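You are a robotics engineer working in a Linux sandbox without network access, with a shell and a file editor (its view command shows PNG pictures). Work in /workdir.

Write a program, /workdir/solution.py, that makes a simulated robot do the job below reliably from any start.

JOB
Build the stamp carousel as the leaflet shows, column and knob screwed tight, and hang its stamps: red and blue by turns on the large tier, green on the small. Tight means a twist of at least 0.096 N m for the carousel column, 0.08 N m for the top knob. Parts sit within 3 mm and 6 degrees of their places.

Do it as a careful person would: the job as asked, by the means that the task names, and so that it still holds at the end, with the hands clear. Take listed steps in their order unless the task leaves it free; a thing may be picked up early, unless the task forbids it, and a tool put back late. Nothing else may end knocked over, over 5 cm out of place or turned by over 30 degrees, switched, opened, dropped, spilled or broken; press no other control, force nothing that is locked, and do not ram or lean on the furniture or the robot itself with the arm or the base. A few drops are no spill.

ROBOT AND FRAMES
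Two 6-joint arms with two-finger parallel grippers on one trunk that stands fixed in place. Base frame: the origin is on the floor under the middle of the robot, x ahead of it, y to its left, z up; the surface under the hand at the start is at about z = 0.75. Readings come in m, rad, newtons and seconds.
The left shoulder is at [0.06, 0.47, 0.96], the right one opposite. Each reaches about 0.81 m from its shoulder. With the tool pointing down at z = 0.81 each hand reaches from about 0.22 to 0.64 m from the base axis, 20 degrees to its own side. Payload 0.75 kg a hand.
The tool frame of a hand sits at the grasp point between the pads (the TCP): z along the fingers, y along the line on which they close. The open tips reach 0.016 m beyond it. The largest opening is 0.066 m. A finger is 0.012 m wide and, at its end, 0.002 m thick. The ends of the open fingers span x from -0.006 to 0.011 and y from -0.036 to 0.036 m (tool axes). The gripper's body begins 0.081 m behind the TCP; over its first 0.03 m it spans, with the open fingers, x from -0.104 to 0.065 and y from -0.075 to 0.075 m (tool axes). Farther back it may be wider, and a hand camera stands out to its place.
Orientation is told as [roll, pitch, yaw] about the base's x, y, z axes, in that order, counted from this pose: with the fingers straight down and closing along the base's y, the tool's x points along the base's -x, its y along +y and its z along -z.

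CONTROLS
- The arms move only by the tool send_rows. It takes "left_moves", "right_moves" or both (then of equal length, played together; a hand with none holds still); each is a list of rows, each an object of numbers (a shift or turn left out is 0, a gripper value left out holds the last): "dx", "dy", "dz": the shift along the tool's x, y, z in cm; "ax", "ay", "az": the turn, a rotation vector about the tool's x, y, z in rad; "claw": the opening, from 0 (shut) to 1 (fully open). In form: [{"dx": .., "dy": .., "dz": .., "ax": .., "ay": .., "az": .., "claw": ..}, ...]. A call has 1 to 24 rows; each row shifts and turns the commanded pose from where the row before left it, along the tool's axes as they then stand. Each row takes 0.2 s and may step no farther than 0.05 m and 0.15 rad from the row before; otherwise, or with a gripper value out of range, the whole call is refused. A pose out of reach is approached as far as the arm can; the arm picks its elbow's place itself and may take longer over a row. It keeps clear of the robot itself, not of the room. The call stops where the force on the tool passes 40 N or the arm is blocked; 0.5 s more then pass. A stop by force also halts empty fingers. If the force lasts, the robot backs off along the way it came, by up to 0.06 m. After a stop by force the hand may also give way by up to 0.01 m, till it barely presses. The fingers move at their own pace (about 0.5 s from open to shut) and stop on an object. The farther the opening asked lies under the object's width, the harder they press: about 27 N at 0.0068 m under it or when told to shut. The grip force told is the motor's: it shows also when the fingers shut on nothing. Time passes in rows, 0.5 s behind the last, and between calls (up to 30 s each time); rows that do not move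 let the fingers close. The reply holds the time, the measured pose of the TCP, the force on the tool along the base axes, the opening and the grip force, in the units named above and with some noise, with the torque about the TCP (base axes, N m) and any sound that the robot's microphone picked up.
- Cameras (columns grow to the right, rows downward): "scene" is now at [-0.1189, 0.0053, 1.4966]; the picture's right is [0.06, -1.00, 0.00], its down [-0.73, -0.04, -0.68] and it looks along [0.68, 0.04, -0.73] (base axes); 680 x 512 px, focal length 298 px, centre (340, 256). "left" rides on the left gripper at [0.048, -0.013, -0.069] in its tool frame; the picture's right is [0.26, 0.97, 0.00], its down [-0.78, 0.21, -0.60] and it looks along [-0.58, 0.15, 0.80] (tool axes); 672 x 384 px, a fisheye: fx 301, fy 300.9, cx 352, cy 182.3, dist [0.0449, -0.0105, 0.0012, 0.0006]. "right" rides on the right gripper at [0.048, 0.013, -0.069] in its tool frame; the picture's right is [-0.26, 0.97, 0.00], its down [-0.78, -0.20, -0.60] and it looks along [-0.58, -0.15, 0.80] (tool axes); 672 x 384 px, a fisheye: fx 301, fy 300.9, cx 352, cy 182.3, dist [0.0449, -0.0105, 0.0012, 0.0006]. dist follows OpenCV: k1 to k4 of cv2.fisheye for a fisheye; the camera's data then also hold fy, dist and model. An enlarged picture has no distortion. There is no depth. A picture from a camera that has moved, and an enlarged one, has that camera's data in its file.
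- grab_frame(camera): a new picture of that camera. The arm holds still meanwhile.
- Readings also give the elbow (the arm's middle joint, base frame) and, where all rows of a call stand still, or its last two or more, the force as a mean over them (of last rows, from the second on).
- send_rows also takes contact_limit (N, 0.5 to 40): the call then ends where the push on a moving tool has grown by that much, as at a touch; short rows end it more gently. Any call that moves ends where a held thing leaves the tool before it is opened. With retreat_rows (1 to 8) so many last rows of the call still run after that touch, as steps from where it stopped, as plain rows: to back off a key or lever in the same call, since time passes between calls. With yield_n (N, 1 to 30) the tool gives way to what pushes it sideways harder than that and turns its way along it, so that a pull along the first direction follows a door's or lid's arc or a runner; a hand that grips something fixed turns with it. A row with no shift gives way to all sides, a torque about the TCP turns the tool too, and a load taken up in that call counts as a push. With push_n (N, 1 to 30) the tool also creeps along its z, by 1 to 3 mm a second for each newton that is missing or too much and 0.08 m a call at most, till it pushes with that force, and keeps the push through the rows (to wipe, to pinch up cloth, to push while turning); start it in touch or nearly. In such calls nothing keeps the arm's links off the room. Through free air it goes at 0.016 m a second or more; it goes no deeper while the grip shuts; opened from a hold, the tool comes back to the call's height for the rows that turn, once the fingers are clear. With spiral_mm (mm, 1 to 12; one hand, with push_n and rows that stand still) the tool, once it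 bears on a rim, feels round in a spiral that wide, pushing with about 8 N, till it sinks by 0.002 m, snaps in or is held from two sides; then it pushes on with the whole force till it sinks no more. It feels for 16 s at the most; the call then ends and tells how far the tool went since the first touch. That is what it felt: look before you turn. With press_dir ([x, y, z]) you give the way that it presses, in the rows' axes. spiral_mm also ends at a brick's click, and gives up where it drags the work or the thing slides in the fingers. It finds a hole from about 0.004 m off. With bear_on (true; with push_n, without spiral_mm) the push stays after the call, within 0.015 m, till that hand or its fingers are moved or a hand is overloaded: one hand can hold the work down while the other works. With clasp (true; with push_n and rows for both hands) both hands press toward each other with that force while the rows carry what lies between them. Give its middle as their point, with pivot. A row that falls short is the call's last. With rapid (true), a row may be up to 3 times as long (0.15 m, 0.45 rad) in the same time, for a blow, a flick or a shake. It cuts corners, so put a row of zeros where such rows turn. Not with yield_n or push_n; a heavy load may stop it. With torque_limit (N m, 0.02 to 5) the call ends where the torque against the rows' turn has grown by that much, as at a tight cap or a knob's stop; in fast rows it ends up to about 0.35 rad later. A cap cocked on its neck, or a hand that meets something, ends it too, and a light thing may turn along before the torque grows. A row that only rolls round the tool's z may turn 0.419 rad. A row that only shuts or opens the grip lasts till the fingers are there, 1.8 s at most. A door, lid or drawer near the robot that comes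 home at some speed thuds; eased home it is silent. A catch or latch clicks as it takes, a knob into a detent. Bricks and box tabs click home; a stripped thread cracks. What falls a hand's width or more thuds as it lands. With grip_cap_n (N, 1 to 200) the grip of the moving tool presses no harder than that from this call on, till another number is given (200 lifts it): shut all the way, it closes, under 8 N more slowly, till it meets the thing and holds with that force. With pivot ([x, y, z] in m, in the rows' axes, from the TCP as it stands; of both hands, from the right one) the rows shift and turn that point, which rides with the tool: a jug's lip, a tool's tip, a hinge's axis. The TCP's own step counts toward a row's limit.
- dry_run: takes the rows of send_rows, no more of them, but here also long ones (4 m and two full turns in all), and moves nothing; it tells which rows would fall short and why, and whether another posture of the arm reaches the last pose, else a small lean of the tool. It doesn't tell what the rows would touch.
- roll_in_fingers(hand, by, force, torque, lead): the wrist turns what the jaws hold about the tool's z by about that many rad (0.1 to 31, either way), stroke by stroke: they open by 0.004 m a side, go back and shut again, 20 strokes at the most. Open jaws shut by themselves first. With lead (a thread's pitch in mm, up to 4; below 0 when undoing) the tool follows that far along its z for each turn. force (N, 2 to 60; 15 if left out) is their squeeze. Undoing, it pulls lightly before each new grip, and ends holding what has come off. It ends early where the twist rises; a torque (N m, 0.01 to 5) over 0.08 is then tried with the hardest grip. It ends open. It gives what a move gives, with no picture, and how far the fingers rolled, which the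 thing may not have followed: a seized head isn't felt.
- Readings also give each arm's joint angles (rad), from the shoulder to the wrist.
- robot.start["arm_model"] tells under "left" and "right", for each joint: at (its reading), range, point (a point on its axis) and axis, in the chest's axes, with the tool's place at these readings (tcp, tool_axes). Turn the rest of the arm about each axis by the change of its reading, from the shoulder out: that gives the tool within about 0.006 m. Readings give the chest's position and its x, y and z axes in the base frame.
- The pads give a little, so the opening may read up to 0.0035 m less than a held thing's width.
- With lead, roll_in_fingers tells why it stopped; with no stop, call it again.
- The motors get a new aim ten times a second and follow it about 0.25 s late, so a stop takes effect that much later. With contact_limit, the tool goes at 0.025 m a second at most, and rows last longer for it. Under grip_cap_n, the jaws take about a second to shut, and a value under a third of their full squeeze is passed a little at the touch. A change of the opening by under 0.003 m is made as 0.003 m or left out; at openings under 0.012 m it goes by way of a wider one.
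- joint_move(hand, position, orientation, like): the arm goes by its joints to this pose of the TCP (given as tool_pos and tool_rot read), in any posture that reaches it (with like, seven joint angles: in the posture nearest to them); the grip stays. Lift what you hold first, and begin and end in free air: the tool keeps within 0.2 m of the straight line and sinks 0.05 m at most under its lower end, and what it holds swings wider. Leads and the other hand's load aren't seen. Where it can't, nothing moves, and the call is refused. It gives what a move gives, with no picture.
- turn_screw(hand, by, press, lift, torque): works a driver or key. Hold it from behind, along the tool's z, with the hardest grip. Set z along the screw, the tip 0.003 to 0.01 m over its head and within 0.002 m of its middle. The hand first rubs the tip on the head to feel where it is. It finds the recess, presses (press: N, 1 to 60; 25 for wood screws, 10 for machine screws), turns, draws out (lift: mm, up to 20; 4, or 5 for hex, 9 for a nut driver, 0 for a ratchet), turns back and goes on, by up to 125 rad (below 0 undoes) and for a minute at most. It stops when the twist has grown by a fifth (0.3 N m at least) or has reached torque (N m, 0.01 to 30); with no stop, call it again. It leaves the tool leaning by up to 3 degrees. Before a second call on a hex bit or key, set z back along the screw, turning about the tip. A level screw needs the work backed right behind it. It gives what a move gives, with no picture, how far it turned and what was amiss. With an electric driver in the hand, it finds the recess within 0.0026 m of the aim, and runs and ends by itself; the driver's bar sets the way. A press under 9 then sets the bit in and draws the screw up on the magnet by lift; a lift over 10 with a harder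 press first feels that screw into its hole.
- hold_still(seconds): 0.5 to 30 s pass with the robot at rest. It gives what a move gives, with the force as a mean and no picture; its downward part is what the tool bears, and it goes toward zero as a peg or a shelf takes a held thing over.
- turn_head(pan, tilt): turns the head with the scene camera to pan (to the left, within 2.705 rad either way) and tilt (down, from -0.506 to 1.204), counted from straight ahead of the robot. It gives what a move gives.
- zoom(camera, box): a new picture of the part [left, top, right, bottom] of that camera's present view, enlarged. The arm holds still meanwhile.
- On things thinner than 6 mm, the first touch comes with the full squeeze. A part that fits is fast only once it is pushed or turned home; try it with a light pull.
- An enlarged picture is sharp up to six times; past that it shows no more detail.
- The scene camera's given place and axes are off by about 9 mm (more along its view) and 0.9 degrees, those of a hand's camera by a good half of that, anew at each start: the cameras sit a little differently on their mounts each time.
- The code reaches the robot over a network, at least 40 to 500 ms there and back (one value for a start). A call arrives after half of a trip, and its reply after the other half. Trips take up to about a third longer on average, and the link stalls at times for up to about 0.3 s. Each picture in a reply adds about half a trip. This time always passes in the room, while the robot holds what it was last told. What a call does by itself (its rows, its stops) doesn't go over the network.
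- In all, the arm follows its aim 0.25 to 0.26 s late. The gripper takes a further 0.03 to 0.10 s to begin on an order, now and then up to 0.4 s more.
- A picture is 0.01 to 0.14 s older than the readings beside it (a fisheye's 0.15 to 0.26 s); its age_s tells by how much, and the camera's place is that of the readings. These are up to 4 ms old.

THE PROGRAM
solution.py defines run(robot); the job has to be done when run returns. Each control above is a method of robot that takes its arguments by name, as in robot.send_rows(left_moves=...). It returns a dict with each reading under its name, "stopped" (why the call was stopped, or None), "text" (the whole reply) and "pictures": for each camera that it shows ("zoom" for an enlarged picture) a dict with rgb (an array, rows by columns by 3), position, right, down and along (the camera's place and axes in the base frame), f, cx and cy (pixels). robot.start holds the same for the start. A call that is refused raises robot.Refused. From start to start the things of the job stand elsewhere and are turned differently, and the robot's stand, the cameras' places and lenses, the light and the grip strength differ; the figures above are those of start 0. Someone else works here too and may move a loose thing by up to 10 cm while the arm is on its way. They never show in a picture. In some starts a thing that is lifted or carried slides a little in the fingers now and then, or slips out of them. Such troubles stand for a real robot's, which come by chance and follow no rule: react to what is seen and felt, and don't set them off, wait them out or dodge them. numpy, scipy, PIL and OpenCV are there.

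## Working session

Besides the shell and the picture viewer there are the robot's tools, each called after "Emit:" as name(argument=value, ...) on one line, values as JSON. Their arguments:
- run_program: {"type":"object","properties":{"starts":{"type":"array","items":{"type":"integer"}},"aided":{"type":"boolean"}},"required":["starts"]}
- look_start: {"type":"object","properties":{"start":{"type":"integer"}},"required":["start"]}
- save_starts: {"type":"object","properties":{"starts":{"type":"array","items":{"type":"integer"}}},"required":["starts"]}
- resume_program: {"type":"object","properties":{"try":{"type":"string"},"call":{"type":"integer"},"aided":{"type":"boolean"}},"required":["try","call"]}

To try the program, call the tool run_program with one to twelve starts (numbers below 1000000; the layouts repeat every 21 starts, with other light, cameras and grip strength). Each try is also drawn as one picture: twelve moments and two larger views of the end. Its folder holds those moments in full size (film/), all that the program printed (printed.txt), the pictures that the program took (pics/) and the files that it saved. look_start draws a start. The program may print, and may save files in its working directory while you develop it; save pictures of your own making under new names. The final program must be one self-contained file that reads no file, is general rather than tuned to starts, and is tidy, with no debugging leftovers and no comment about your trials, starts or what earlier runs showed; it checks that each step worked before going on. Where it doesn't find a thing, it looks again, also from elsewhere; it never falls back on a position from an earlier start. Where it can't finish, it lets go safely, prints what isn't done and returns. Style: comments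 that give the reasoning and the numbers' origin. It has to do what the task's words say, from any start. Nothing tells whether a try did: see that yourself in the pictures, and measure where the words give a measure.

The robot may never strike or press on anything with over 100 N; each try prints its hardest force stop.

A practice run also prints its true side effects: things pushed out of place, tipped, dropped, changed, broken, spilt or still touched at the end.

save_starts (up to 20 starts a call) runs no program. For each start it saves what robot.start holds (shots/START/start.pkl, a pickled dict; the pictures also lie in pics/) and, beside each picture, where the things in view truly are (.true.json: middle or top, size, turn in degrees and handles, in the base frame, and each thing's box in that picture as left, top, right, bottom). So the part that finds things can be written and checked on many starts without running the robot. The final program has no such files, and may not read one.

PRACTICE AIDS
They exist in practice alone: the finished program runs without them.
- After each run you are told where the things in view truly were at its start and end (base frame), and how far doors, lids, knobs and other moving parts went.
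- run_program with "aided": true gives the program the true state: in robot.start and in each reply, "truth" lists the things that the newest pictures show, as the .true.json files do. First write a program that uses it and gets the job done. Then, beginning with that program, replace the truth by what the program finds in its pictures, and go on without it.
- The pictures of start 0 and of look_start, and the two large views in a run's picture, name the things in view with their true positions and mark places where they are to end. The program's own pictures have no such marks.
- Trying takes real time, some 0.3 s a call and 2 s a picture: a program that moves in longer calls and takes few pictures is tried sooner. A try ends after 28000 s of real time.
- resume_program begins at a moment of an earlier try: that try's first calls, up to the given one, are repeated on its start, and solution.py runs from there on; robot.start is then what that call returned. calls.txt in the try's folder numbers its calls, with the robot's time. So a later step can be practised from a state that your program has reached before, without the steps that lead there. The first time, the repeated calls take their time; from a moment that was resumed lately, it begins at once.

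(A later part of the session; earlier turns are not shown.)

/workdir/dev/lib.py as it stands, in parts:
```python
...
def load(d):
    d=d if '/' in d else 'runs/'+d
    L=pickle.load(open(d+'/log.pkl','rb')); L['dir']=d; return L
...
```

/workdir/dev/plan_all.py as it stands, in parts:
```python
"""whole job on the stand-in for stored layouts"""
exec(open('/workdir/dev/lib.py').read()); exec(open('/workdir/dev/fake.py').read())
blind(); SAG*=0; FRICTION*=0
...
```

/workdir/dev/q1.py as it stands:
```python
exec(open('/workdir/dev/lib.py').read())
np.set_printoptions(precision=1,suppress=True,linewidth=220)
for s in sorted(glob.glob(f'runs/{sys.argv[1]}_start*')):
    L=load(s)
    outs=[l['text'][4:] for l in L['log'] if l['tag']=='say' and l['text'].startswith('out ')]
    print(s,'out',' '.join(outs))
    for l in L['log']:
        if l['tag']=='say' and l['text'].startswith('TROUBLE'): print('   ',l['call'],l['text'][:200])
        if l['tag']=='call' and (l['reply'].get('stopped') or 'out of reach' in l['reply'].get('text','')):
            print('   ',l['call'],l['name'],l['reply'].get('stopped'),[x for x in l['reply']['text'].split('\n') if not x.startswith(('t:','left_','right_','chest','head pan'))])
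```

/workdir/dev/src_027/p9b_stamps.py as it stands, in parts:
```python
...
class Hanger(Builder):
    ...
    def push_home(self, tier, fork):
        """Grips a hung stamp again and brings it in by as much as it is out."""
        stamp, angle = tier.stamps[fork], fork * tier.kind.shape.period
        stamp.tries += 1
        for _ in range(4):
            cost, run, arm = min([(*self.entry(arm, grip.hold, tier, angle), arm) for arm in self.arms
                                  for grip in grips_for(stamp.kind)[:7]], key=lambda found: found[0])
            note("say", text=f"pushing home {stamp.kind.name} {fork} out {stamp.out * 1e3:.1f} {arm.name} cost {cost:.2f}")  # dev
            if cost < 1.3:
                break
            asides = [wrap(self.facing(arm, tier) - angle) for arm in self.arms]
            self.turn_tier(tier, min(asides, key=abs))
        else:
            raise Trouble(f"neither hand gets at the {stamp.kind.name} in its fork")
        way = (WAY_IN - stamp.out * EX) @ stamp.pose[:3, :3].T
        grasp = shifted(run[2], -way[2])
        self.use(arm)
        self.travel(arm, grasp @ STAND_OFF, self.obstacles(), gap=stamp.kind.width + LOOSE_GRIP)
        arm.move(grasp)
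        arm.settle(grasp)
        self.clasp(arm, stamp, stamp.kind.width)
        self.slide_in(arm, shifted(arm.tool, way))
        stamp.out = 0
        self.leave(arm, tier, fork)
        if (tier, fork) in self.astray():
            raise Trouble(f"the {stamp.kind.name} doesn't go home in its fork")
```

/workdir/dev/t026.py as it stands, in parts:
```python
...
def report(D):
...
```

```bash
cd /workdir && python3 - <<'E'
exec(open('dev/lib.py').read())
for n in (56,60,63,72,75,65):
    L=load(f'027_start{n}'); print('==',n)
    s=''
    for l in L['log']:
        if l['tag']=='say':
            t=l['text']
            if t.startswith('out '): s+=' '+t[4:].replace(' seen ','/')
            elif t.startswith('LEFT'): s+=' [SHORT]'
            elif t.startswith('pushing home'): s+=f" <{t[13:]}>"
            elif t.startswith(('TROUBLE','nudg','reloc')): s+=f"\n   c{l['call']} {t}\n"
    print(s)
E
```

```text
== 56

   c50 relocating knob to [ 85. 210.  11.] tilt 1.0 with left lean 0.35 at 15 cost 1.5 later 1.9

   c65 relocating bush to [-95. 130.   5.] tilt 1.0 with left lean -0.35 at 8 cost 1.7 later 1.3

   c200 TROUBLE Trouble("the bush isn't where it was")['step', 'build', 'thread', 'pick', 'find_resting', 'lose']

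   c214 TROUBLE Trouble('the left arm was stopped on its way')['step', 'build', 'thread', 'line_up', 'carry', 'travel', 'follow']
 -0.4/1.00 [SHORT] 2.8/1.00 <red stamp 7 out 2.8 left cost 0.67> -0.6/1.00 -0.6/1.00 -0.6/1.00 0.5/1.00 -0.2/1.00 [SHORT] 2.9/1.00 <blue stamp 6 out 2.9 right cost 0.70> 1.3/1.00 -0.4/1.00 -0.6/1.00 -0.4/1.00 [SHORT] 3.7/1.00 <green stamp 0 out 3.7 left cost 0.42> -0.4/1.00
   c958 TROUBLE Trouble("the right arm doesn't reach")['step', 'hang', 'insert', 'insert', 'slide_in', 'move']
 -0.2/1.00
== 60
 0.3/1.00 [SHORT] 1.7/1.00 <red stamp 4 out 1.7 right cost 0.52> 0.1/1.00 -0.8/1.00 0.2/1.00 -0.4/1.00 0.7/1.00 [SHORT] 1.7/1.00 -0.5/1.00 -0.3/1.00 -0.5/1.00 [SHORT] 4.0/1.00 <green stamp 3 out 4.0 right cost 0.43> -0.1/1.00 -0.0/1.00
== 63

   c50 relocating knob to [-95. 130.  11.] tilt 1.0 with left lean 0.35 at 15 cost 2.1 later 2.0

   c195 TROUBLE Trouble("the bush isn't where it was")['step', 'build', 'thread', 'pick', 'find_resting', 'lose']

   c229 relocating bush to [ 85. 210.   5.] tilt 1.0 with left lean 0.00 at 8 cost 1.2 later 1.2
 -0.7/1.00 [SHORT] 3.3/1.00 <red stamp 5 out 3.3 right cost 0.58> -0.4/1.00 -0.5/1.00 -0.4/1.00 -0.4/1.00 -0.5/1.00 [SHORT] 2.9/1.00 <blue stamp 4 out 2.9 right cost 0.57> -0.5/1.00 -0.6/1.00 -1.2/1.00 -0.4/1.00 [SHORT] 0.3/1.00 0.4/1.00 <green stamp 3 out 1.9 left cost 0.45> -0.2/1.00
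== 72

   c51 relocating green stamp to [ 105. -250.   33.] tilt 1.0 with right lean 0.35 at 56 cost 1.1 later 1.2

   c66 relocating knob to [ 85. 210.  11.] tilt 1.0 with left lean 0.73 at 15 cost 4.2 later 2.7
 -0.1/1.00 [SHORT] 3.9/1.00 <red stamp 6 out 3.9 right cost 0.61> -0.4/1.00 -0.5/1.00 -0.3/1.00 -0.2/0.90 -0.9/1.00
   c757 relocating green stamp to [ 105. -310.   33.] tilt 1.0 with right lean 0.35 at 56 cost 1.2 later 1.2
 [SHORT] 3.4/0.92 <blue stamp 3 out 3.4 right cost 0.62> -0.5/0.85 -0.3/1.00 0.0/1.00 -0.4/1.00 [SHORT] 3.7/1.00 <green stamp 0 out 3.7 right cost 0.45> -0.3/1.00 -0.0/1.00
== 75

   c56 relocating bush to [ 85. 210.   5.] tilt 1.0 with left lean 0.00 at 8 cost 1.2 later 1.1

   c242 TROUBLE Trouble("the large tier doesn't go over the rod")['step', 'build', 'thread']

   c280 TROUBLE Trouble("the large tier doesn't go over the rod")['step', 'build', 'thread']

   c329 TROUBLE Trouble("the large tier doesn't go over the rod")['step', 'build', 'thread']

   c373 TROUBLE Trouble("the large tier doesn't go over the rod")['step', 'build', 'thread']

   c394 TROUBLE Trouble('the left arm was stopped on its way')['step', 'build', 'thread', 'line_up', 'carry', 'travel', 'follow']
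 -0.5/1.00 [SHORT] 3.0/1.00 <red stamp 3 out 3.0 right cost 0.68> -0.5/1.00 -0.4/1.00 -0.1/1.00 0.7/0.91
   c898 TROUBLE Trouble("the blue stamp isn't where it was")['step', 'hang', 'pick', 'find_resting', 'lose']
 -0.6/1.00 [SHORT] 3.7/1.00 <blue stamp 2 out 3.7 right cost 0.50> -0.5/1.00
   c972 TROUBLE Trouble("the blue stamp can't be got at")['step', 'hang', 'prepare', 'lose']

   c979 TROUBLE Trouble("the blue stamp can't be got at")['step', 'hang', 'prepare', 'lose']

   c988 nudging blue stamp [  7. -24.   0.] left side 1 tool z [-0.1  0.4 -0.9]

   c992 TROUBLE Trouble('the blue stamp had to be pushed out')['step', 'hang', 'prepare', 'nudge', 'lose']

   c1000 relocating green stamp to [ 105. -130.   33.] tilt 1.0 with right lean 0.35 at 56 cost 1.2 later 1.2

   c1013 relocating blue stamp to [  25. -230.   12.] tilt -0.0 with right lean -2.09 at 56 cost 17.2 later 5.0
 -0.3/1.00 -0.4/1.00 0.0/1.00 [SHORT] 3.4/1.00 <green stamp 0 out 3.4 right cost 0.44> -0.3/1.00 0.0/1.00
== 65

   c49 relocating knob to [ 85. 210.  11.] tilt 1.0 with left lean -0.35 at 15 cost 1.7 later 1.9

   c183 TROUBLE Trouble("the bush isn't where it was")['step', 'build', 'thread', 'pick', 'find_resting', 'lose']

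   c214 relocating bush to [-35. 130.  10.] tilt 0.0 with left lean 1.26 at 8 cost 5.4 later 3.6

   c221 TROUBLE Trouble('the left arm was stopped on its way')['step', 'build', 'make_room', 'relocate', 'pick', 'settle', 'move', 'follow']

   c229 relocating bush to [-35. 130.  10.] tilt 0.0 with left lean 1.26 at 8 cost 5.4 later 3.6

   c238 TROUBLE Trouble('the left arm was stopped on its way')['step', 'build', 'make_room', 'relocate', 'pick', 'settle', 'move', 'follow']
 -0.5/1.00 [SHORT] 1.9/1.00 <red stamp 6 out 1.9 left cost 0.63> -0.6/1.00 -0.4/1.00 -0.3/1.00 -0.7/1.00 -0.6/1.00 [SHORT] 1.3/1.00 0.7/1.00 -0.3/1.00 0.1/1.00 [SHORT] 2.7/1.00 <green stamp 2 out 2.7 left cost 0.41> -0.0/1.00 0.1/1.00
```

```bash
cd /workdir && cat > dev/t027.py <<'E'
from t026 import report
D={56:((.427,.203),[(.411,.272),(.465,.262),(.359,.188),(.39,.144),(.495,.217),(.487,.166),(.442,.135),(.367,.241),(.384,.193),(.436,.16),(.416,.246),(.469,.212)]),
60:((.325,.053),[(.258,.035),(.387,.019),(.343,-.014),(.29,-.007),(.393,.073),(.359,.114),(.305,.12),(.262,.088),(.312,.096),(.337,.012),(.282,.043),(.366,.065)]),
63:((.426,.151),[(.444,.084),(.46,.211),(.407,.218),(.391,.091),(.493,.169),(.487,.117),(.358,.133),(.365,.185),(.384,.14),(.467,.164),(.438,.109),(.414,.194)]),
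72:((.43,.05),[(.36,.045),(.483,.005),(.436,-.019),(.385,-.003),(.424,.12),(.476,.103),(.5,.057),(.377,.096),(.424,.094),(.435,.007),(.386,.047),(.473,.055)]),
75:((.331,.103),[(.299,.165),(.31,.036),(.363,.041),(.264,.123),(.393,.134),(.353,.17),(.269,.072),(.399,.082),(.31,.141),(.352,.065),(.369,.123),(.292,.082)]),
65:((.426,.201),[(.41,.269),(.462,.261),(.441,.134),(.389,.141),(.494,.216),(.367,.239),(.358,.186),(.487,.164),(.415,.244),(.469,.212),(.383,.191),(.437,.159)])}
report(D)
E
cd dev && python3 t027.py; cd ..; python3 dev/q1.py 027 | grep -v TROUBLE | cut -c1-330 | grep -v "^runs"; python3 dev/r.py 027_start75 215 425 | cut -c1-190
```

```text
56 out [ 0.4  0.  -0.6 -0.2 -0.3  1.   0.1  0.6 -0.1  0.4 -0.1 -0.8] green-red 0.4 blue-red -44.6
60 out [-0.3  0.8 -0.2  0.   0.5 -0.7 -0.5  2.   0.5 -0.9  0.5 -1.6] green-red -0.1 blue-red 44.9
63 out [-0.4 -1.1 -0.6 -0.5 -0.4  0.2  0.1 -0.5 -0.8 -0.8 -0.1  0.4] green-red 0.8 blue-red -44.7
72 out [ 0.1 -0.1 -0.2 -0.2 -0.2 -0.1  0.4 -0.2 -0.1 -0.2  0.  -0.6] green-red 1.3 blue-red 44.4
75 out [-0.2  0.1 -0.3 -0.1 -0.5  0.7 -0.8  1.2 -0.5 -0.6 -0.9  0.2] green-red 1.5 blue-red -44.3
65 out [-0.3 -0.1 -1.2  0.6 -0.3  0.  -0.4  1.5  0.2  0.4  0.1 -0.4] green-red 1.4 blue-red -44.3
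    214 send_rows stopped in row 12 (left hand): the held thing left the tool; the commanded pose is now the measured one ["left joints allow a turn about the tool's z of: [4.363, -1.571]", 'heard: thud', 'stopped in row 12 (left hand): the held thing left the tool; the commanded pose is now the measured one']
    221 send_rows stopped in row 3 (left hand): the force on the tool passed its limit at 40 N (the readings are from after the stop); the commanded pose is now the measured one ["left joints allow a turn about the tool's z of: [3.316, -2.618]", 'stops so far: 1, the hardest at 40 N', 'stopped in row 3 (left hand): the force on 
    238 send_rows stopped in row 3 (left hand): the force on the tool passed its limit at 46 N (the readings are from after the stop); the commanded pose is now the measured one ["left joints allow a turn about the tool's z of: [3.316, -2.618]", 'stops so far: 2, the hardest at 46 N', 'stopped in row 3 (left hand): the force on 
    394 send_rows stopped in row 4 (left hand): the held thing left the tool; the commanded pose is now the measured one ["left joints allow a turn about the tool's z of: [0.524, -5.411]", 'stopped in row 4 (left hand): the held thing left the tool; the commanded pose is now the measured one']
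c217 t622 lowered [-4.2 -0.4 65.2] tilt [0.2 0.5] f [-2.1  2.6 10.7] tq [0.26, 0.2, -0.07] gap 17.8  
c220 t626 stack 0.69 0.58 [-2.4  1.8  0.8]
c220 t626 resting bush 0.81 0.73 grip [-2.5  1.7 69.2] d [-0.1 -0.1  1.7] rot [0. 0. 0.]
c221 t626 STATE step2
c221 t626 plan large tier left 2.0 lean 30
c223 t662 resting large tier 0.78 0.54 grip [-30.  248.5  12.2] d [-1.  -1.8  0.2] rot [0.  0.  0.2]
c225 t668 gripped large tier gap 22.6 miss [-0.  -0.2 -0.8]
c227 t670 held large tier 0.69 0.50 grip [ 0.8  0.3 12. ] d [-1.   0.3  0.3] rot [-4.   0.2 -6.9]
c229 t681 held large tier 0.65 0.50 grip [ 0.8  0.3 11.9] d [ 0.   0.  -0.1] rot [ 0.1 -0.2  0.1]
c229 t681 stack 0.94 0.02 [-4.5 -3.7  0. ]
c231 t686 held large tier 0.65 0.50 grip [ 0.8  0.3 11.9] d [-0.  0.  0.] rot [-0.  0. -0.]
c231 t686 stack 0.94 0.01 [-4.  -2.6  0. ]
c235 t696 sink 10 r1.5 [-0.8  2.6 -4.9]
c236 t699 sink 10 r2.5 [-0.4  2.3 -4.9]
c237 t704 sink 10 r3.5 [-0.6  2.2 -4.8]
c239 t711 sink 10 r4.5 [ 0.5  1.1 -5. ]
c242 t721 TROUBLE Trouble("the large tier doesn't go over the rod")['step', 'build', 'thread']
c244 t728 held large tier 0.70 0.50 grip [ 0.8  0.2 11.9] d [-0.  -0.1  0. ] rot [-0.1  0.1 -0. ]
c254 t747 board 0.89 at [ 0.1 -0.1  0.1]
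c255 t747 stack 0.80 0.91 [-2.8  1.  -0.1]
c255 t747 STATE stock255
c255 t747 plan large tier left 2.2 lean 20
c258 t788 resting large tier 0.80 0.62 grip [-13.7 290.4  12.3] d [1.3 0.4 0.3] rot [ 0.  -0.   0.2]
c260 t794 gripped large tier gap 22.6 miss [ 0.4 -0.7 -0.1]
c262 t796 held large tier 0.72 0.47 grip [-0.1  0.1 11.5] d [-1.3  0.1  0.3] rot [2.2 0.5 7. ]
c264 t805 held large tier 0.68 0.47 grip [-0.1  0.1 11.4] d [ 0.1  0.  -0.1] rot [-0.  -0.2 -0. ]
c264 t805 stack 0.86 0.09 [-2.7  0.5  0.1]
c266 t810 held large tier 0.68 0.47 grip [-0.1  0.1 11.4] d [ 0. -0. -0.] rot [-0.   0.1 -0. ]
c266 t810 stack 0.90 0.08 [-2.7  0.5  0.1]
c273 t825 sink 10 r1.5 [-2.   1.  -4.8]
c274 t829 sink 10 r2.5 [-2.4  2.1 -4.9]
c275 t834 sink 10 r3.5 [-2.   1.7 -4.9]
c277 t840 sink 10 r4.5 [-2.3  1.3 -4.5]
c280 t851 TROUBLE Trouble("the large tier doesn't go over the rod")['step', 'build', 'thread']
c282 t858 held large tier 0.72 0.47 grip [-0.1  0.1 11.4] d [-0.  0.  0.] rot [-0.  0. -0.]
c292 t877 board 0.89 at [ 0.1 -0.1  0.1]
c293 t877 stack 0.80 0.91 [-2.8  1.  -0.1]
c293 t877 STATE stock293
c293 t877 plan large tier left 2.3 lean 36
c296 t918 resting large tier 0.77 0.61 grip [-14.  288.1  12.3] d [ 1.  -1.9  0.3] rot [-0.   0.  -0.2]
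c304 t935 gripped large tier gap 23.7 miss [-0.1 -0.  -1. ]
c306 t937 held large tier 0.67 0.56 grip [ 0.8  0.2 12. ] d [-1.2  0.2  0.2] rot [ 0.2 -0.1  0. ]
c308 t942 held large tier 0.68 0.56 grip [ 0.8  0.2 12. ] d [-0.  0. -0.] rot [ 0.  -0.1  0. ]
c310 t951 held large tier 0.61 0.59 grip [ 4.2  0.2 16.6] d [ 3.4 -0.1  4.5] rot [ 1.4 -0.4  2. ]
c310 t951 stack 1.00 0.00 [-4.7 -4.4  0. ]
c312 t962 held large tier 0.61 0.59 grip [ 4.2  0.2 16.6] d [-0.   0.1  0. ] rot [0.  0.1 0. ]
c312 t962 stack 0.98 0.00 [-4.2 -2.5 -0. ]
c322 t988 sink 10 r1.5 [-2.1  1.  -4.8]
c323 t992 sink 10 r2.5 [-2.1  1.  -4.9]
c324 t996 sink 10 r3.5 [-1.7  0.9 -4.9]
c326 t1003 sink 10 r4.5 [-1.8  1.1 -4.9]
c329 t1014 TROUBLE Trouble("the large tier doesn't go over the rod")['step', 'build', 'thread']
c331 t1019 held large tier 0.69 0.59 grip [ 4.1  0.2 16.7] d [-0.  -0.   0.2] rot [0.1 0.1 0.1]
c341 t1038 board 0.89 at [ 0.1 -0.1  0.1]
c342 t1038 stack 0.80 0.91 [-2.8  0.8 -0.1]
c342 t1038 STATE stock342
c342 t1038 plan large tier left 2.5 lean 30
c345 t1079 resting large tier 0.75 0.58 grip [-14.2 290.4  12.3] d [0.8 0.4 0.3] rot [ 0.  0. -0.]
c352 t1094 gripped large tier gap 23.7 miss [ 0.   0.  -0.7]
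c354 t1096 held large tier 0.69 0.57 grip [ 0.5  0.2 11.7] d [-1.3  0.2  0.2] rot [0.1 0.1 0.1]
c356 t1100 held large tier 0.70 0.57 grip [ 0.6  0.1 11.6] d [ 0.  -0.  -0.1] rot [ 0.  -0.1  0. ]
c358 t1108 held large tier 0.63 0.57 grip [ 0.5  0.3 11.5] d [-0.   0.1 -0.1] rot [-0.1  0.3 -0.1]
c358 t1108 stack 0.00 0.00 [-2.4  1.8  0. ]
c360 t1119 held large tier 0.64 0.57 grip [ 0.5  0.3 11.5] d [-0. -0. -0.] rot [0. 0. 0.]
c360 t1119 stack 0.98 0.01 [-4.3 -2.5 -0. ]
c366 t1138 sink 10 r1.5 [-1.   0.8 -5. ]
c367 t1141 sink 10 r2.5 [-1.8  1.6 -5. ]
c368 t1146 sink 10 r3.5 [-1.3  0.6 -4.9]
c370 t1153 sink 10 r4.5 [-1.6  0.9 -5. ]
c373 t1164 TROUBLE Trouble("the large tier doesn't go over the rod")['step', 'build', 'thread']
c375 t1170 held large tier 0.70 0.57 grip [ 0.5  0.2 11.7] d [ 0.  -0.1  0.1] rot [ 0.3 -0.3  0.1]
c385 t1188 board 0.89 at [ 0.1 -0.1  0.1]
c386 t1188 stack 0.80 0.91 [-2.7  0.6 -0.1]
c386 t1188 STATE stock386
c386 t1188 plan large tier left 2.7 lean 42
c389 t1230 resting large tier 0.77 0.63 grip [-13.8 289.1  12.4] d [ 1.2 -0.9  0.4] rot [-0.  -0.   0.5]
c391 t1236 gripped large tier gap 22.6 miss [ 0.5 -0.7 -1.3]
c393 t1238 held large tier 0.66 0.61 grip [ 1.1  0.3 11.8] d [-1.   0.3 -0.4] rot [ 0.   0.  -0.2]
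c394 t1244 TROUBLE Trouble('the left arm was stopped on its way')['step', 'build', 'thread', 'line_up', 'carry', 'travel', 'follow']
c401 t1254 board 0.89 at [ 0.1 -0.1  0.1]
c401 t1254 found large tier [-13. 293.  10.] 0.86 
c402 t1254 stack 0.80 0.91 [-2.7  0.6 -0.1]
c402 t1254 STATE stock402
c402 t1254 plan large tier left 2.7 lean -50
c404 t1295 resting large tier 0.77 0.69 grip [-14.5 292.7  12.3] d [-1.7 -0.3  0.3] rot [0.  0.  0.2]
c406 t1301 gripped large tier gap 22.6 miss [ 0.  -0.4 -1.5]
c408 t1303 held large tier 0.75 0.55 grip [-0.1  0.  11.6] d [-0.6  0.  -0.5] rot [-5.3 -0.4  4.3]
c410 t1313 held large tier 0.73 0.55 grip [-0.1 -0.1 11.6] d [ 0.  -0.1 -0. ] rot [-0.   0.1  0. ]
c410 t1313 stack 0.75 0.10 [-4.7  1.4  0. ]
c412 t1317 held large tier 0.73 0.55 grip [ 0.  -0.1 11.5] d [ 0.1 -0.  -0.1] rot [ 0.  -0.1  0. ]
c412 t1317 stack 0.76 0.11 [-4.2  0.9  0. ]
c417 t1328 sink 10 r1.5 [-2.3  1.8 -4. ]
c418 t1331 sink 10 r2.5 [-2.3  1.5 -4. ]
c419 t1336 sink 10 r3.5 [-2.1  1.1 -4.2]
c421 t1343 sink 10 r4.5 [-0.8 -0.1  2.1]
c424 t1350 sink 17 r2.5 [-0.7  0.3 -2.9]
c425 t1355 sink 17 r3.5 [0.4 0.2 1.6]
```

```bash
cd /workdir && cat src/p9_job.py
```

```text
# --------------------------------------------------------------------------------------
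# The carousel's stack. Heights are over the board, from the parts' own sizes.
# --------------------------------------------------------------------------------------
BOSS, STUD_TIP = 27 * MM, 35 * MM
SHOULDER, ROD_TIP = BOSS + 140.6 * MM, BOSS + COLUMN.height
# The leaflet's steps 2 to 8: each part, the tip that it goes over, and the height of its foot.
Step = namedtuple("Step", "kind tip seat")
STACK = [Step(KINDS["column"], STUD_TIP, BOSS),
         *[Step(KINDS[name], ROD_TIP, seat * MM) for name, seat in (
             ("bush", 60), ("large tier", 70), ("sleeve", 89), ("small tier", 139), ("bush", 156))],
         Step(KINDS["knob"], ROD_TIP, SHOULDER)]
HOVER = 22 * MM         # a part comes in this high over a tip, in case it has slid on the way
ENTRY = 3 * MM          # a part goes this far over a threaded tip before the thread catches
PITCH = {COLUMN: 1.25 * MM, KNOB: 1.0 * MM}     # M8 and M6, by the threads' thickness


class Builder(Hands):
    def on_axis(self, *heights):
        return lifted(self.stand, *heights)

    def stack_up(self, part, height):
        """Takes a loose part to be on the stand now."""
        self.loose.remove(part)
        self.stack.append(part)
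        part.pose = nearest_spin(part.pose, self.on_axis(height)[0])

    def move_stand(self, T):
        T = pose(t=T[:3, 3] * [1, 1, 0])
        for part in self.fitted:
            part.pose = T @ inv(self.stand) @ part.pose
        self.stand = T

    def fit_stand(self, view, doubt, *screens):
        """Fits the base's place, known to within about doubt, by the round pieces on it."""
        rounds, screens = [BASE], list(screens)
        for part in self.fitted:
            for piece in part.kind.shape.pieces:
                if isinstance(piece, Lathe) and part in self.stack:
                    rounds.append(Placed(piece, inv(self.stand) @ part.pose))
                else:
                    screens.append(piece.solid.at(part.pose))
        view.screens = Rods.join(screens)
        fit = locate(Shape(*rounds), self.stand, view,
                     spread([doubt * EX, doubt * EY, 0.5 * MM * EZ]), self.stand[:3, 3])
        show("stack", view, Shape(*rounds), fit)  # dev
        note("stack", now=fit.pose, score=fit.score, seen=fit.seen)  # dev
        return fit

    def sight_stand(self, view, *screens):
        """The base is loose and creeps over the mat, so it is found anew in each close-up. In the
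        same picture as a held part, the camera's own error drops out. A held tier hides it."""
        fit = self.fit_stand(view, 2.5 * MM, *screens)
        if fit.seen > 0.12 and fit.score > SEEN:
            self.move_stand(fit.pose)
        elif fit.seen > 0.3 or fit.seen > 0.12 and fit.score < 0.36:
            raise Trouble("the carousel isn't as it was")

    def sight_seat(self, part, view):
        """Whether a part is where it belongs on the stand. That also tells how it is turned. Seen
        along its rod, the column's height is guesswork; but it can only stand or have fallen."""
        shape = part.kind.shape
        fit = locate(shape, part.pose, self.screened(view, part),
                     spread([0.5 * MM * EX, 0.5 * MM * EY, (0.7 if shape is COLUMN else 2) * MM * EZ],
                            [shape.period / 4.5 * EZ] * (shape.period > 0)), part.middle)
        show("seated " + part.kind.name, view, shape, fit)  # dev
        note("resting", name=part.kind.name, was=part.pose, now=fit.pose, score=fit.score, seen=fit.seen)  # dev
        seated = fit.score > SEEN and norm((fit.pose - part.pose)[:3, 3]) < 4 * MM
        if seated:
            part.pose = nearest_spin(fit.pose, part.pose)
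        return seated

    def check_seat(self, arm, part):
        view = self.close_up(arm)
        self.sight_stand(view)
        if not self.sight_seat(part, view):
            self.lose(part, "isn't on its seat")

    # ---- putting a part over the stud or the rod

    def descents(self, hold, step, last):
        """Runs of tool poses, one for each way of facing the stand, from hovering to a height."""
        return self.on_axis(*np.linspace(step.tip + HOVER, last, 4)) @ SPINS[:, None] @ inv(hold)

    def way_in(self, kind, arm, hold):
        step = next(step for step in STACK[len(self.stack):] if step.kind is kind)
        own = [part for part in self.loose if part.kind is kind]
        if kind.shape in PITCH:
            return self.stroke(arm, hold, step, self.obstacles(*own))
        # A ring is let go 2 mm early, for the fingertips stand out below a bush.
        runs = self.descents(hold, step, step.seat + 2 * MM)
        cost, k = self.best_run(arm, runs, kind.width + LOOSE_GRIP,
                                self.obstacles(*self.stack[1:][-1:], *own))
        return cost, runs[k]

    def line_up(self, arm, part, tip, start, aside=np.zeros(3)):
        """Brings a held part 4 mm over a tip, by way of the tool pose start; tells the tool's pose."""
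        self.carry(arm, part, start)
        for height in (10 * MM, 4 * MM):
            view = self.close_up(arm)
            self.find_held(arm, part, view)
            self.sight_stand(view, part.solid)
            goal = shifted(self.stand, (tip + height) * EZ + aside)
            tool = nearest_spin(part.pose, goal) @ inv(part.hold)
            arm.move(tool)
            arm.trim()
        arm.settle(tool, aside=0.7 * MM)
        return tool

    @staticmethod
    def sink(arm, tool, depth):
        """Lowers the tool from a pose by 4 mm at a time, and tells whether it got down. Where it
        stays behind, the ring has caught on a rim. It then bears on it with a few newtons, and is
        drawn to and fro across the middle, each time another way and farther, till it drops. The
        arm's friction alone may keep it 4 mm behind, so only a greater lag makes it give up."""
        for drop in np.linspace(0, depth, int(depth / (4 * MM)) + 2)[1:]:
            T = shifted(tool, -drop * EZ)
            arm.move(T)
            for n, reach in enumerate(np.array([1.5, 2.5, 3.5, 4.5]) * MM):
                note("sink", drop=drop, miss=arm.miss(T), radius=reach)  # dev
                if arm.miss(T)[2] > -2.5 * MM:
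                    break
                star = [shifted(T, side * reach * heading(a + n / 2))
                        for a in np.arange(3) * 2 * np.pi / 3 for side in (1, -1)]
                arm.follow((arm.model.angles(np.array([T, *star, T])), SLOW / 5))
            if arm.miss(T)[2] < -4.5 * MM:
                return False
        return True

    def thread(self, step):
        """Puts a bush, a tier or the sleeve over the rod and lowers it to its seat."""
        plan = self.prepare(step.kind)
        arm, part = plan.arm, plan.part
        self.pick(plan)
        top = self.line_up(arm, part, step.tip, self.way_in(step.kind, arm, plan.grip.hold)[1][0])
        foot = (top @ part.hold)[2, 3]
        if not self.sink(arm, top, foot - SHOULDER + 8 * MM):
            arm.move(shifted(top, HOVER * EZ))
            raise Trouble(f"the {step.kind.name} doesn't go over the rod")
        arm.move(shifted(top, (step.seat + 2 * MM - foot) * EZ))
        where(arm, part, "lowered")  # dev
        self.let_go(arm, part)
        self.stack_up(part, step.seat)
        self.withdraw(arm)
        self.check_seat(arm, part)

    # ---- screwing

    def stroke(self, arm, hold, step, obstacles):
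        """The longest clockwise turn about the stand, up to half a turn, that an arm can make
        with this hold: its cost, the tool's poses down to where it begins, and its angle."""
        runs = self.descents(hold, step, step.seat)
        strains = self.strain(arm, runs)
        q = arm.model.angles(runs[:, -1])
        for k in np.flatnonzero(strains < np.inf):
            if self.clearance(arm, q[k, None], step.kind.width + LOOSE_GRIP, obstacles)[0] < 2 * MM:
                strains[k] = np.inf
        best = np.inf, None, 0
        for first in np.flatnonzero(strains < np.inf):
            for steps in range(1, 13):
                k = first - steps
                if strains[k] == np.inf or np.abs(q[k] - q[k + 1]).max() > 0.7:
                    break
                cost = 3 / (steps * SPIN) + strains[np.arange(k, first + 1)].max()
                best = min(best, (cost, runs[first], steps * SPIN), key=lambda found: found[0])
        return best

    def sweep(self, arm, start, first, last, pace=FAST, drop=0.0):
        """Turns the tool clockwise about the stand between two angles from the pose start, lowering
        it by drop, and tells the torque about the stand that the arm then reads against that turn."""
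        twists = np.linspace(-first * TURN_Z, -last * TURN_Z - drop * SHIFT_Z,
                             int(abs(last - first) / 0.05) + 2)
        poses = np.array([moved(start, twist, self.stand[:3, 3]) for twist in twists])
        reply = arm.follow((arm.model.angles(poses), pace), keep_pushing=last > first)
        lever = arm.tool[:3, 3] - self.stand[:3, 3]
        return (reply[arm.name + "_ft_torque"] + np.cross(lever, reply[arm.name + "_force"]))[2]

    @staticmethod
    def held_back(arm):
        """Whether a thread keeps the hand from rising. One that has caught gives by about 1 mm to a
        pull of 5 mm, which is some 5 N; a free hand may stay 3 mm behind by friction."""
        down = arm.tool
        for pull, give in ((5 * MM, 1.2 * MM), (9 * MM, 4 * MM)):
            arm.move(shifted(down, pull * EZ))
            note("say", text=f"pulled {pull * 1e3:.0f}: rise {-arm.miss(down)[2] * 1e3:.1f} f {arm.reply[arm.name + '_force']}")  # dev
            if arm.miss(down)[2] > -give:
                arm.move(down)
                return True
        return False

    def catch_thread(self, step):
        """Presses the column or the knob on its thread and gives it the first turn. The command goes
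        5 mm deeper than the part can, for heights are known to 2 mm only. The tip's chamfer guides it
        from about 1.3 mm off, so further tries are that far aside, and then twice that."""
        plan = self.prepare(step.kind)
        arm, part = plan.arm, plan.part
        self.pick(plan)
        _, run, angle = self.way_in(step.kind, arm, plan.grip.hold)
        for n, aside in enumerate(np.array([0, 0, 1, 1, 1, 1, 2, 2, 2]) * 1.3 * MM):
            top = self.line_up(arm, part, step.tip, run[0], aside * heading(2.4 * n))
            down = shifted(top, (step.tip - ENTRY - 2 * MM - (top @ part.hold)[2, 3]) * EZ)
            arm.move(down, pace=SLOW / 3)
            where(arm, part, f"pressed at {(self.stand[:2, 3] * 1e3).round(1)}")  # dev
            self.sweep(arm, down, 0, angle, drop=3 * MM)
            where(arm, part, f"first stroke {angle:.1f}")  # dev
            if self.held_back(arm):
                self.let_go(arm, part)
                self.stack_up(part, step.tip - ENTRY)
                return self.check_seat(arm, part)
            arm.move(shifted(arm.tool, 0.015 * EZ))
        raise Trouble(f"the {step.kind.name} doesn't catch on its thread")

    def turn_down(self, part, step):
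        """Screws a part down stroke by stroke. The fingers slip on the column's rod at 0.04 N m, too
        little to be felt, so its turns are counted. On the knob they slip at about 0.15 N m, and a
        long slip would drag the base. So each 0.4 rad the twist is read, and over 0.09 N m more than
        the arm's own friction ends the stroke. A reading is off by 0.03 N m; five of six tell that it
        is tight."""
        kind, obstacles = step.kind, self.obstacles(part)
        holds = [grip.hold for grip in grips_for(kind) if 0 <= grip.lean < 1]
        (cost, run, angle), arm, hold = min(
            ((self.stroke(arm, hold, step, obstacles), arm, hold)
             for arm in self.arms for hold in holds),
            key=lambda found: found[0][0] + 0.3 * (found[1] is not self.busy))
        if cost == np.inf:
            raise Trouble(f"neither hand can turn the {kind.name}")
        note("say", text=f"turning {kind.name} with {arm.name} lean {np.arctan2(-hold[0, 2], -hold[2, 2]):.2f} angle {angle:.2f} cost {cost:.2f}")  # dev
        self.use(arm)
        arm.grip(min(kind.width + 0.03, OPEN))
        self.travel(arm, run[0], self.obstacles(), gap=min(kind.width + 0.03, OPEN))

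        def set_on(turned):
            """Swings the open hand back by the angle turned, to where a stroke begins."""
            self.sight_stand(self.close_up(arm))
            start = nearest_spin(run[-1] @ hold, part.pose) @ inv(hold)
            self.sweep(arm, start, turned, 0) if turned else arm.move(start)
            arm.settle(start)
            return start

        felt = kind.shape is KNOB
        ticks = np.linspace(0, angle, round(angle / 0.4) + 1 if felt else 2)
        start, idle, twists = set_on(0), np.zeros(len(ticks) - 1), []
        for _ in range(2 * felt):
            idle += [self.sweep(arm, start, a, b) / 2 for a, b in zip(ticks, ticks[1:])]
            start = set_on(angle)
        lead = PITCH[kind.shape] * ticks[1] / (2 * np.pi)
        most = (step.tip - ENTRY - step.seat) / lead * (1.6 if felt else 1)
        while True:
            self.clasp(arm, part, kind.width)
            for a, b, friction in zip(ticks, ticks[1:], idle):
                twists.append(self.sweep(arm, start, a, b) - friction)
                part.pose[2, 3] = max(part.pose[2, 3] - lead, step.seat)
                if felt and twists[-1] > 0.09:
                    break
            note("say", text=f"stroke {len(twists) * ticks[1]:.1f} twists {np.round(twists[-round(b / ticks[1]):], 2)} idle {np.round(idle, 2) if len(twists) <= len(ticks) else ''} gap {arm.gap * 1e3:.1f} miss {(arm.miss(moved(start, -b * TURN_Z, self.stand[:3, 3])) * 1e3).round(1)} {arm.reply['text'].split('heard')[1:]}")  # dev
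            arm.grip(kind.width + LOOSE_GRIP)
            if len(twists) > most or felt and np.sum(np.array(twists[-6:]) > 0.09) >= 5:
                break
            start = set_on(b)
        if felt and np.mean(twists[-6:]) > 0.08:
            part.slack = False
        part.pose[2, 3] = step.seat
        self.check_seat(arm, part)
        self.withdraw(arm)

    def hexagon_stroke(self, column, gap):
        """An arm that can grip the column's hexagon and turn it, the tool leaning so far that the hand
        stays clear of the rod: the arm, the tool's poses before and at the grip, and the angles of
        the turn, 0.04 rad apart. The stroke is 0.6 rad if the arm's reach allows it."""
        grips = [column.pose @ spin @ inv(Grip(lean, 22 * MM, 23 * MM).hold)
                 for spin in SPINS[2::4] for lean in (0.74, 0.88)]
        for count in (16, 10, 7, 4):
            ticks = np.arange(count) * 0.04
            runs = np.array([[T @ pose(t=-0.04 * EZ)]
                             + [moved(T, -angle * TURN_Z, self.stand[:3, 3]) for angle in ticks[::3]]
                             for T in grips])
            for arm in sorted(self.arms, key=lambda arm: arm is not self.busy):
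                cost, k = self.best_run(arm, runs, gap, self.obstacles())
                if cost < np.inf:
                    return arm, runs[k, 0], runs[k, 1], ticks
        raise Trouble("neither hand gets at the column's hexagon")

    def tighten(self, column):
        """Tightens the column by its hexagon. As it seats, the twist grows to some 0.15 N m, and then
        steeply; it goes by small turns till 0.28 N m more than the arm's own friction is read, which
        is off by 0.06 N m at the most. If the base turns on the mat before that, a whole radian
        against over 0.13 N m will do."""
        gap, twists = 0.038, []
        for _ in range(10):
            arm, before, start, ticks = self.hexagon_stroke(column, gap)
            self.use(arm)
            self.travel(arm, before, self.obstacles(), gap=gap)
            thought = column.pose
            self.check_seat(arm, column)
            turned = wrap(bearing(column.pose[:3, 0]) - bearing(thought[:3, 0]), COLUMN.period)
            if abs(turned) > 0.1:               # the stroke may no longer be within reach
                continue
            start = moved(start, np.r_[(column.pose - thought)[:3, 3], turned * EZ], thought[:3, 3])
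            arm.move(start)
            arm.trim()
            marks = np.linspace(0, ticks[-1], 6)
            idle = [self.sweep(arm, start, a, b, SLOW) for a, b in zip(marks, marks[1:])]
            self.sweep(arm, start, ticks[-1], 0)
            arm.settle(start)
            self.clasp(arm, column, 23 * MM)
            for a, b in zip(ticks, ticks[1:]):
                twists.append(self.sweep(arm, start, a, b, SLOW) - np.median(idle))
                if twists[-1] > 0.28 or np.sum(np.array(twists) > 0.13) * ticks[1] > 1:
                    column.slack = False
                    break
            note("say", text=f"hex {len(ticks)} gap {arm.gap * 1e3:.1f} idle {np.round(idle, 2)} twists {np.round(twists, 2)}")  # dev
            arm.grip(gap)
            arm.move(arm.tool @ pose(t=-0.04 * EZ))
            self.check_seat(arm, column)
            if not column.slack:
                return

    def build(self):
        """Does the next of the leaflet's steps 2 to 8, or finishes the last."""
        if self.stack and self.stack[-1].slack:
            part = self.stack[-1]
            self.turn_down(part, STACK[len(self.stack) - 1])
            if part.kind.shape is COLUMN:
                self.tighten(part)
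            if part.slack:
                raise Trouble(f"the {part.kind.name} doesn't come tight")
        else:
            step = STACK[len(self.stack)]
            if step.kind.shape in (COLUMN, LARGE_TIER):
                self.make_room()
            (self.catch_thread if step.kind.shape in PITCH else self.thread)(step)
        peek(self, 0.02, 0.19, 0.07)  # dev
```

```bash
cd /workdir && python3 dev/r.py 027_start75 221 266 >/dev/null; cp /tmp/a.png /tmp/b.png; python3 dev/r.py 027_start75 425 470 | cut -c1-170; python3 dev/r.py 027_start65 183 262 | cut -c1-170
```

```text
c425 t1355 sink 17 r3.5 [0.4 0.2 1.6]
c427 t1360 lowered [-3.2  1.8 72.7] tilt [ 0. -0.] f [ 0.   0.5 -2.9] tq [0.05, -0.03, -0.05] gap 21.8  
c430 t1364 stack 0.81 0.36 [-3.3  0.7  0.4]
c430 t1364 resting large tier 0.75 0.61 grip [-3.2  0.6 82. ] d [ 0.1 -0.2  0. ] rot [ 0.  -0.  -0.1]
c431 t1364 STATE step3
c431 t1364 plan sleeve left 1.1 lean -0
c433 t1372 resting sleeve 0.72 1.00 grip [163.4 354.3  24. ] d [-0.5  1.2 -0. ] rot [0. 0. 0.]
c436 t1380 gripped sleeve gap 14.4 miss [ 0.6 -0.1 -0.1]
c438 t1382 held sleeve 0.58 0.88 grip [ 1.  -0.  10.8] d [-0.2 -0.  -0.2] rot [-0.5  0.  -0. ]
c440 t1390 held sleeve 0.82 0.89 grip [ 1.   0.2 11. ] d [0.  0.2 0.2] rot [0.1 0.1 0. ]
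c440 t1390 stack 0.86 0.43 [-2.1  0.5  0.1]
c442 t1393 held sleeve 0.82 0.88 grip [ 1.1  0.2 11. ] d [ 0.   0.  -0.1] rot [-0.1 -0.1 -0. ]
c442 t1393 stack 0.88 0.38 [-2.1  0.7  0.1]
c451 t1410 sink 17 r1.5 [-1.1  0.9 -3.2]
c452 t1414 sink 17 r2.5 [-1.6  1.1 -2.8]
c453 t1419 sink 17 r3.5 [-2.2  1.6 -2.7]
c455 t1426 sink 17 r4.5 [-0.2  0.4 -0.5]
c457 t1431 lowered [-1.9 -0.6 91.1] tilt [ 0.1 -0. ] f [-1.4  1.  -0.5] tq [0.07, 0.05, 0.01] gap 14.1  
c460 t1434 stack 0.74 0.54 [-1.6  0.9 -0. ]
c460 t1434 resting sleeve 0.86 0.66 grip [ -2.    1.1 124.2] d [-0.3  0.2 -0.8] rot [0. 0. 0.]
c461 t1434 STATE step4
c461 t1434 plan small tier left 0.9 lean -0
c463 t1440 resting small tier 0.80 0.80 grip [ 81.3 138.2  11.2] d [ 0.3 -0.1  0.2] rot [0.  0.  0.1]
c465 t1446 gripped small tier gap 22.6 miss [-0.   0.6 -0.8]
c467 t1448 held small tier 0.82 0.63 grip [ 1.4  0.1 11.5] d [-0.6  0.1 -0.3] rot [ 0.1 -0.3 -8.5]
c469 t1452 held small tier 0.81 0.63 grip [ 1.4  0.1 11.4] d [ 0.  -0.  -0.1] rot [-0.  0.  0.]
c183 t475 resting bush 0.03 1.00 grip [-33.1 109.9   7.5] d [ 7.  -5.4  0. ] rot [0. 0. 0.]
c183 t475 TROUBLE Trouble("the bush isn't where it was")['step', 'build', 'thread', 'pick', 'find_resting', 'lose']
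c189 t482 board 0.86 at [ 0.1  0.  -0.1]
c189 t482 found bush [-82. 158.   5.] 0.94 
c190 t482 stack 0.81 0.91 [-5.3  1.6 -0.2]
c190 t482 STATE stock190
c190 t482 plan bush left 2.9 lean 20
c192 t491 resting bush 0.88 1.00 grip [-82.1 158.    7.4] d [-0.4  0.4 -0.1] rot [0. 0. 0.]
c194 t495 gripped bush gap 18.9 miss [ 0.6  0.4 -0.3]
c196 t497 held bush 0.86 0.82 grip [ 0.9  0.6 13.1] d [-0.7  0.6  0.3] rot [-0.  1.  0.]
c198 t501 held bush 0.87 0.82 grip [ 1.   0.7 13.2] d [0.1 0.1 0.1] rot [ 0.   0.3 -0. ]
c198 t501 stack 0.82 0.35 [-5.5  1.7 -0. ]
c200 t503 held bush 0.87 0.82 grip [ 1.   0.6 13.1] d [-0.  -0.1 -0.1] rot [ 0.   0.2 -0. ]
c200 t503 stack 0.80 0.34 [-5.4  1.4 -0.1]
c205 t511 sink 14 r1.5 [-2.2  0.3 -3.2]
c206 t514 sink 14 r2.5 [-1.6  0.7 -0.9]
c208 t519 sink 17 r2.5 [-1.1 -0.9  1.1]
c210 t524 lowered [-4.4  2.2 63.6] tilt [-0.  -0.1] f [-3.2  2.2 -0.5] tq [-0.03, -0.14, -0.05] gap 18.9  
c213 t527 stack 0.64 0.62 [-5.2  1.7  0.1]
c213 t527 resting bush 0.82 0.75 grip [-4.9  1.4 67.7] d [ 0.3 -0.2  0.2] rot [0. 0. 0.]
c214 t527 STATE step2
c214 t527 relocating bush to [-35. 130.  10.] tilt 0.0 with left lean 1.26 at 8 cost 5.4 later 3.6
c216 t562 resting bush 0.76 1.00 grip [-133.6   78.6   -2.4] d [ 0.2 -0.1 -0. ] rot [ 0.   0.  -1.6]
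c221 t570 TROUBLE Trouble('the left arm was stopped on its way')['step', 'build', 'make_room', 'relocate', 'pick', 'settle', 'move', 'follow']
c228 t579 board 0.86 at [ 0.1 -0.  -0.1]
c229 t579 stack 0.82 0.91 [-5.4  1.6 -0.1]
c229 t579 STATE stock229
c229 t579 relocating bush to [-35. 130.  10.] tilt 0.0 with left lean 1.26 at 8 cost 5.4 later 3.6
c231 t615 resting bush 0.76 1.00 grip [-133.8   78.6   -2.3] d [-0.2  0.   0. ] rot [ 0.   0.  -0.4]
c238 t626 TROUBLE Trouble('the left arm was stopped on its way')['step', 'build', 'make_room', 'relocate', 'pick', 'settle', 'move', 'follow']
c245 t635 board 0.86 at [ 0.2 -0.1 -0.1]
c246 t635 stack 0.82 0.91 [-5.4  1.5 -0.1]
c246 t635 STATE stock246
c246 t635 plan large tier left 1.9 lean 30
c248 t660 resting large tier 0.76 0.68 grip [-29.4 249.9  12. ] d [-0.5 -0.4  0. ] rot [ 0.   0.  -0.2]
c250 t665 gripped large tier gap 22.7 miss [-0.6  0.1 -1.2]
c252 t667 held large tier 0.66 0.59 grip [ 1.6  0.4 11.9] d [-0.4  0.4 -0.1] rot [-0.2  0.1  0.3]
c254 t670 held large tier 0.66 0.60 grip [ 1.7  0.4 11.8] d [ 0.1  0.  -0.1] rot [ 0.  -0.1  0. ]
c256 t678 held large tier 0.63 0.61 grip [ 3.2  0.3 14.7] d [ 1.6 -0.1  2.9] rot [3.7 0.3 6.4]
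c256 t678 stack 0.60 0.06 [ 1.   6.6 -0. ]
c258 t687 held large tier 0.63 0.61 grip [ 3.2  0.3 14.7] d [-0. -0. -0.] rot [-0.1  0.  -0. ]
c258 t687 stack 0.66 0.06 [-0.9  5.3 -0. ]
```

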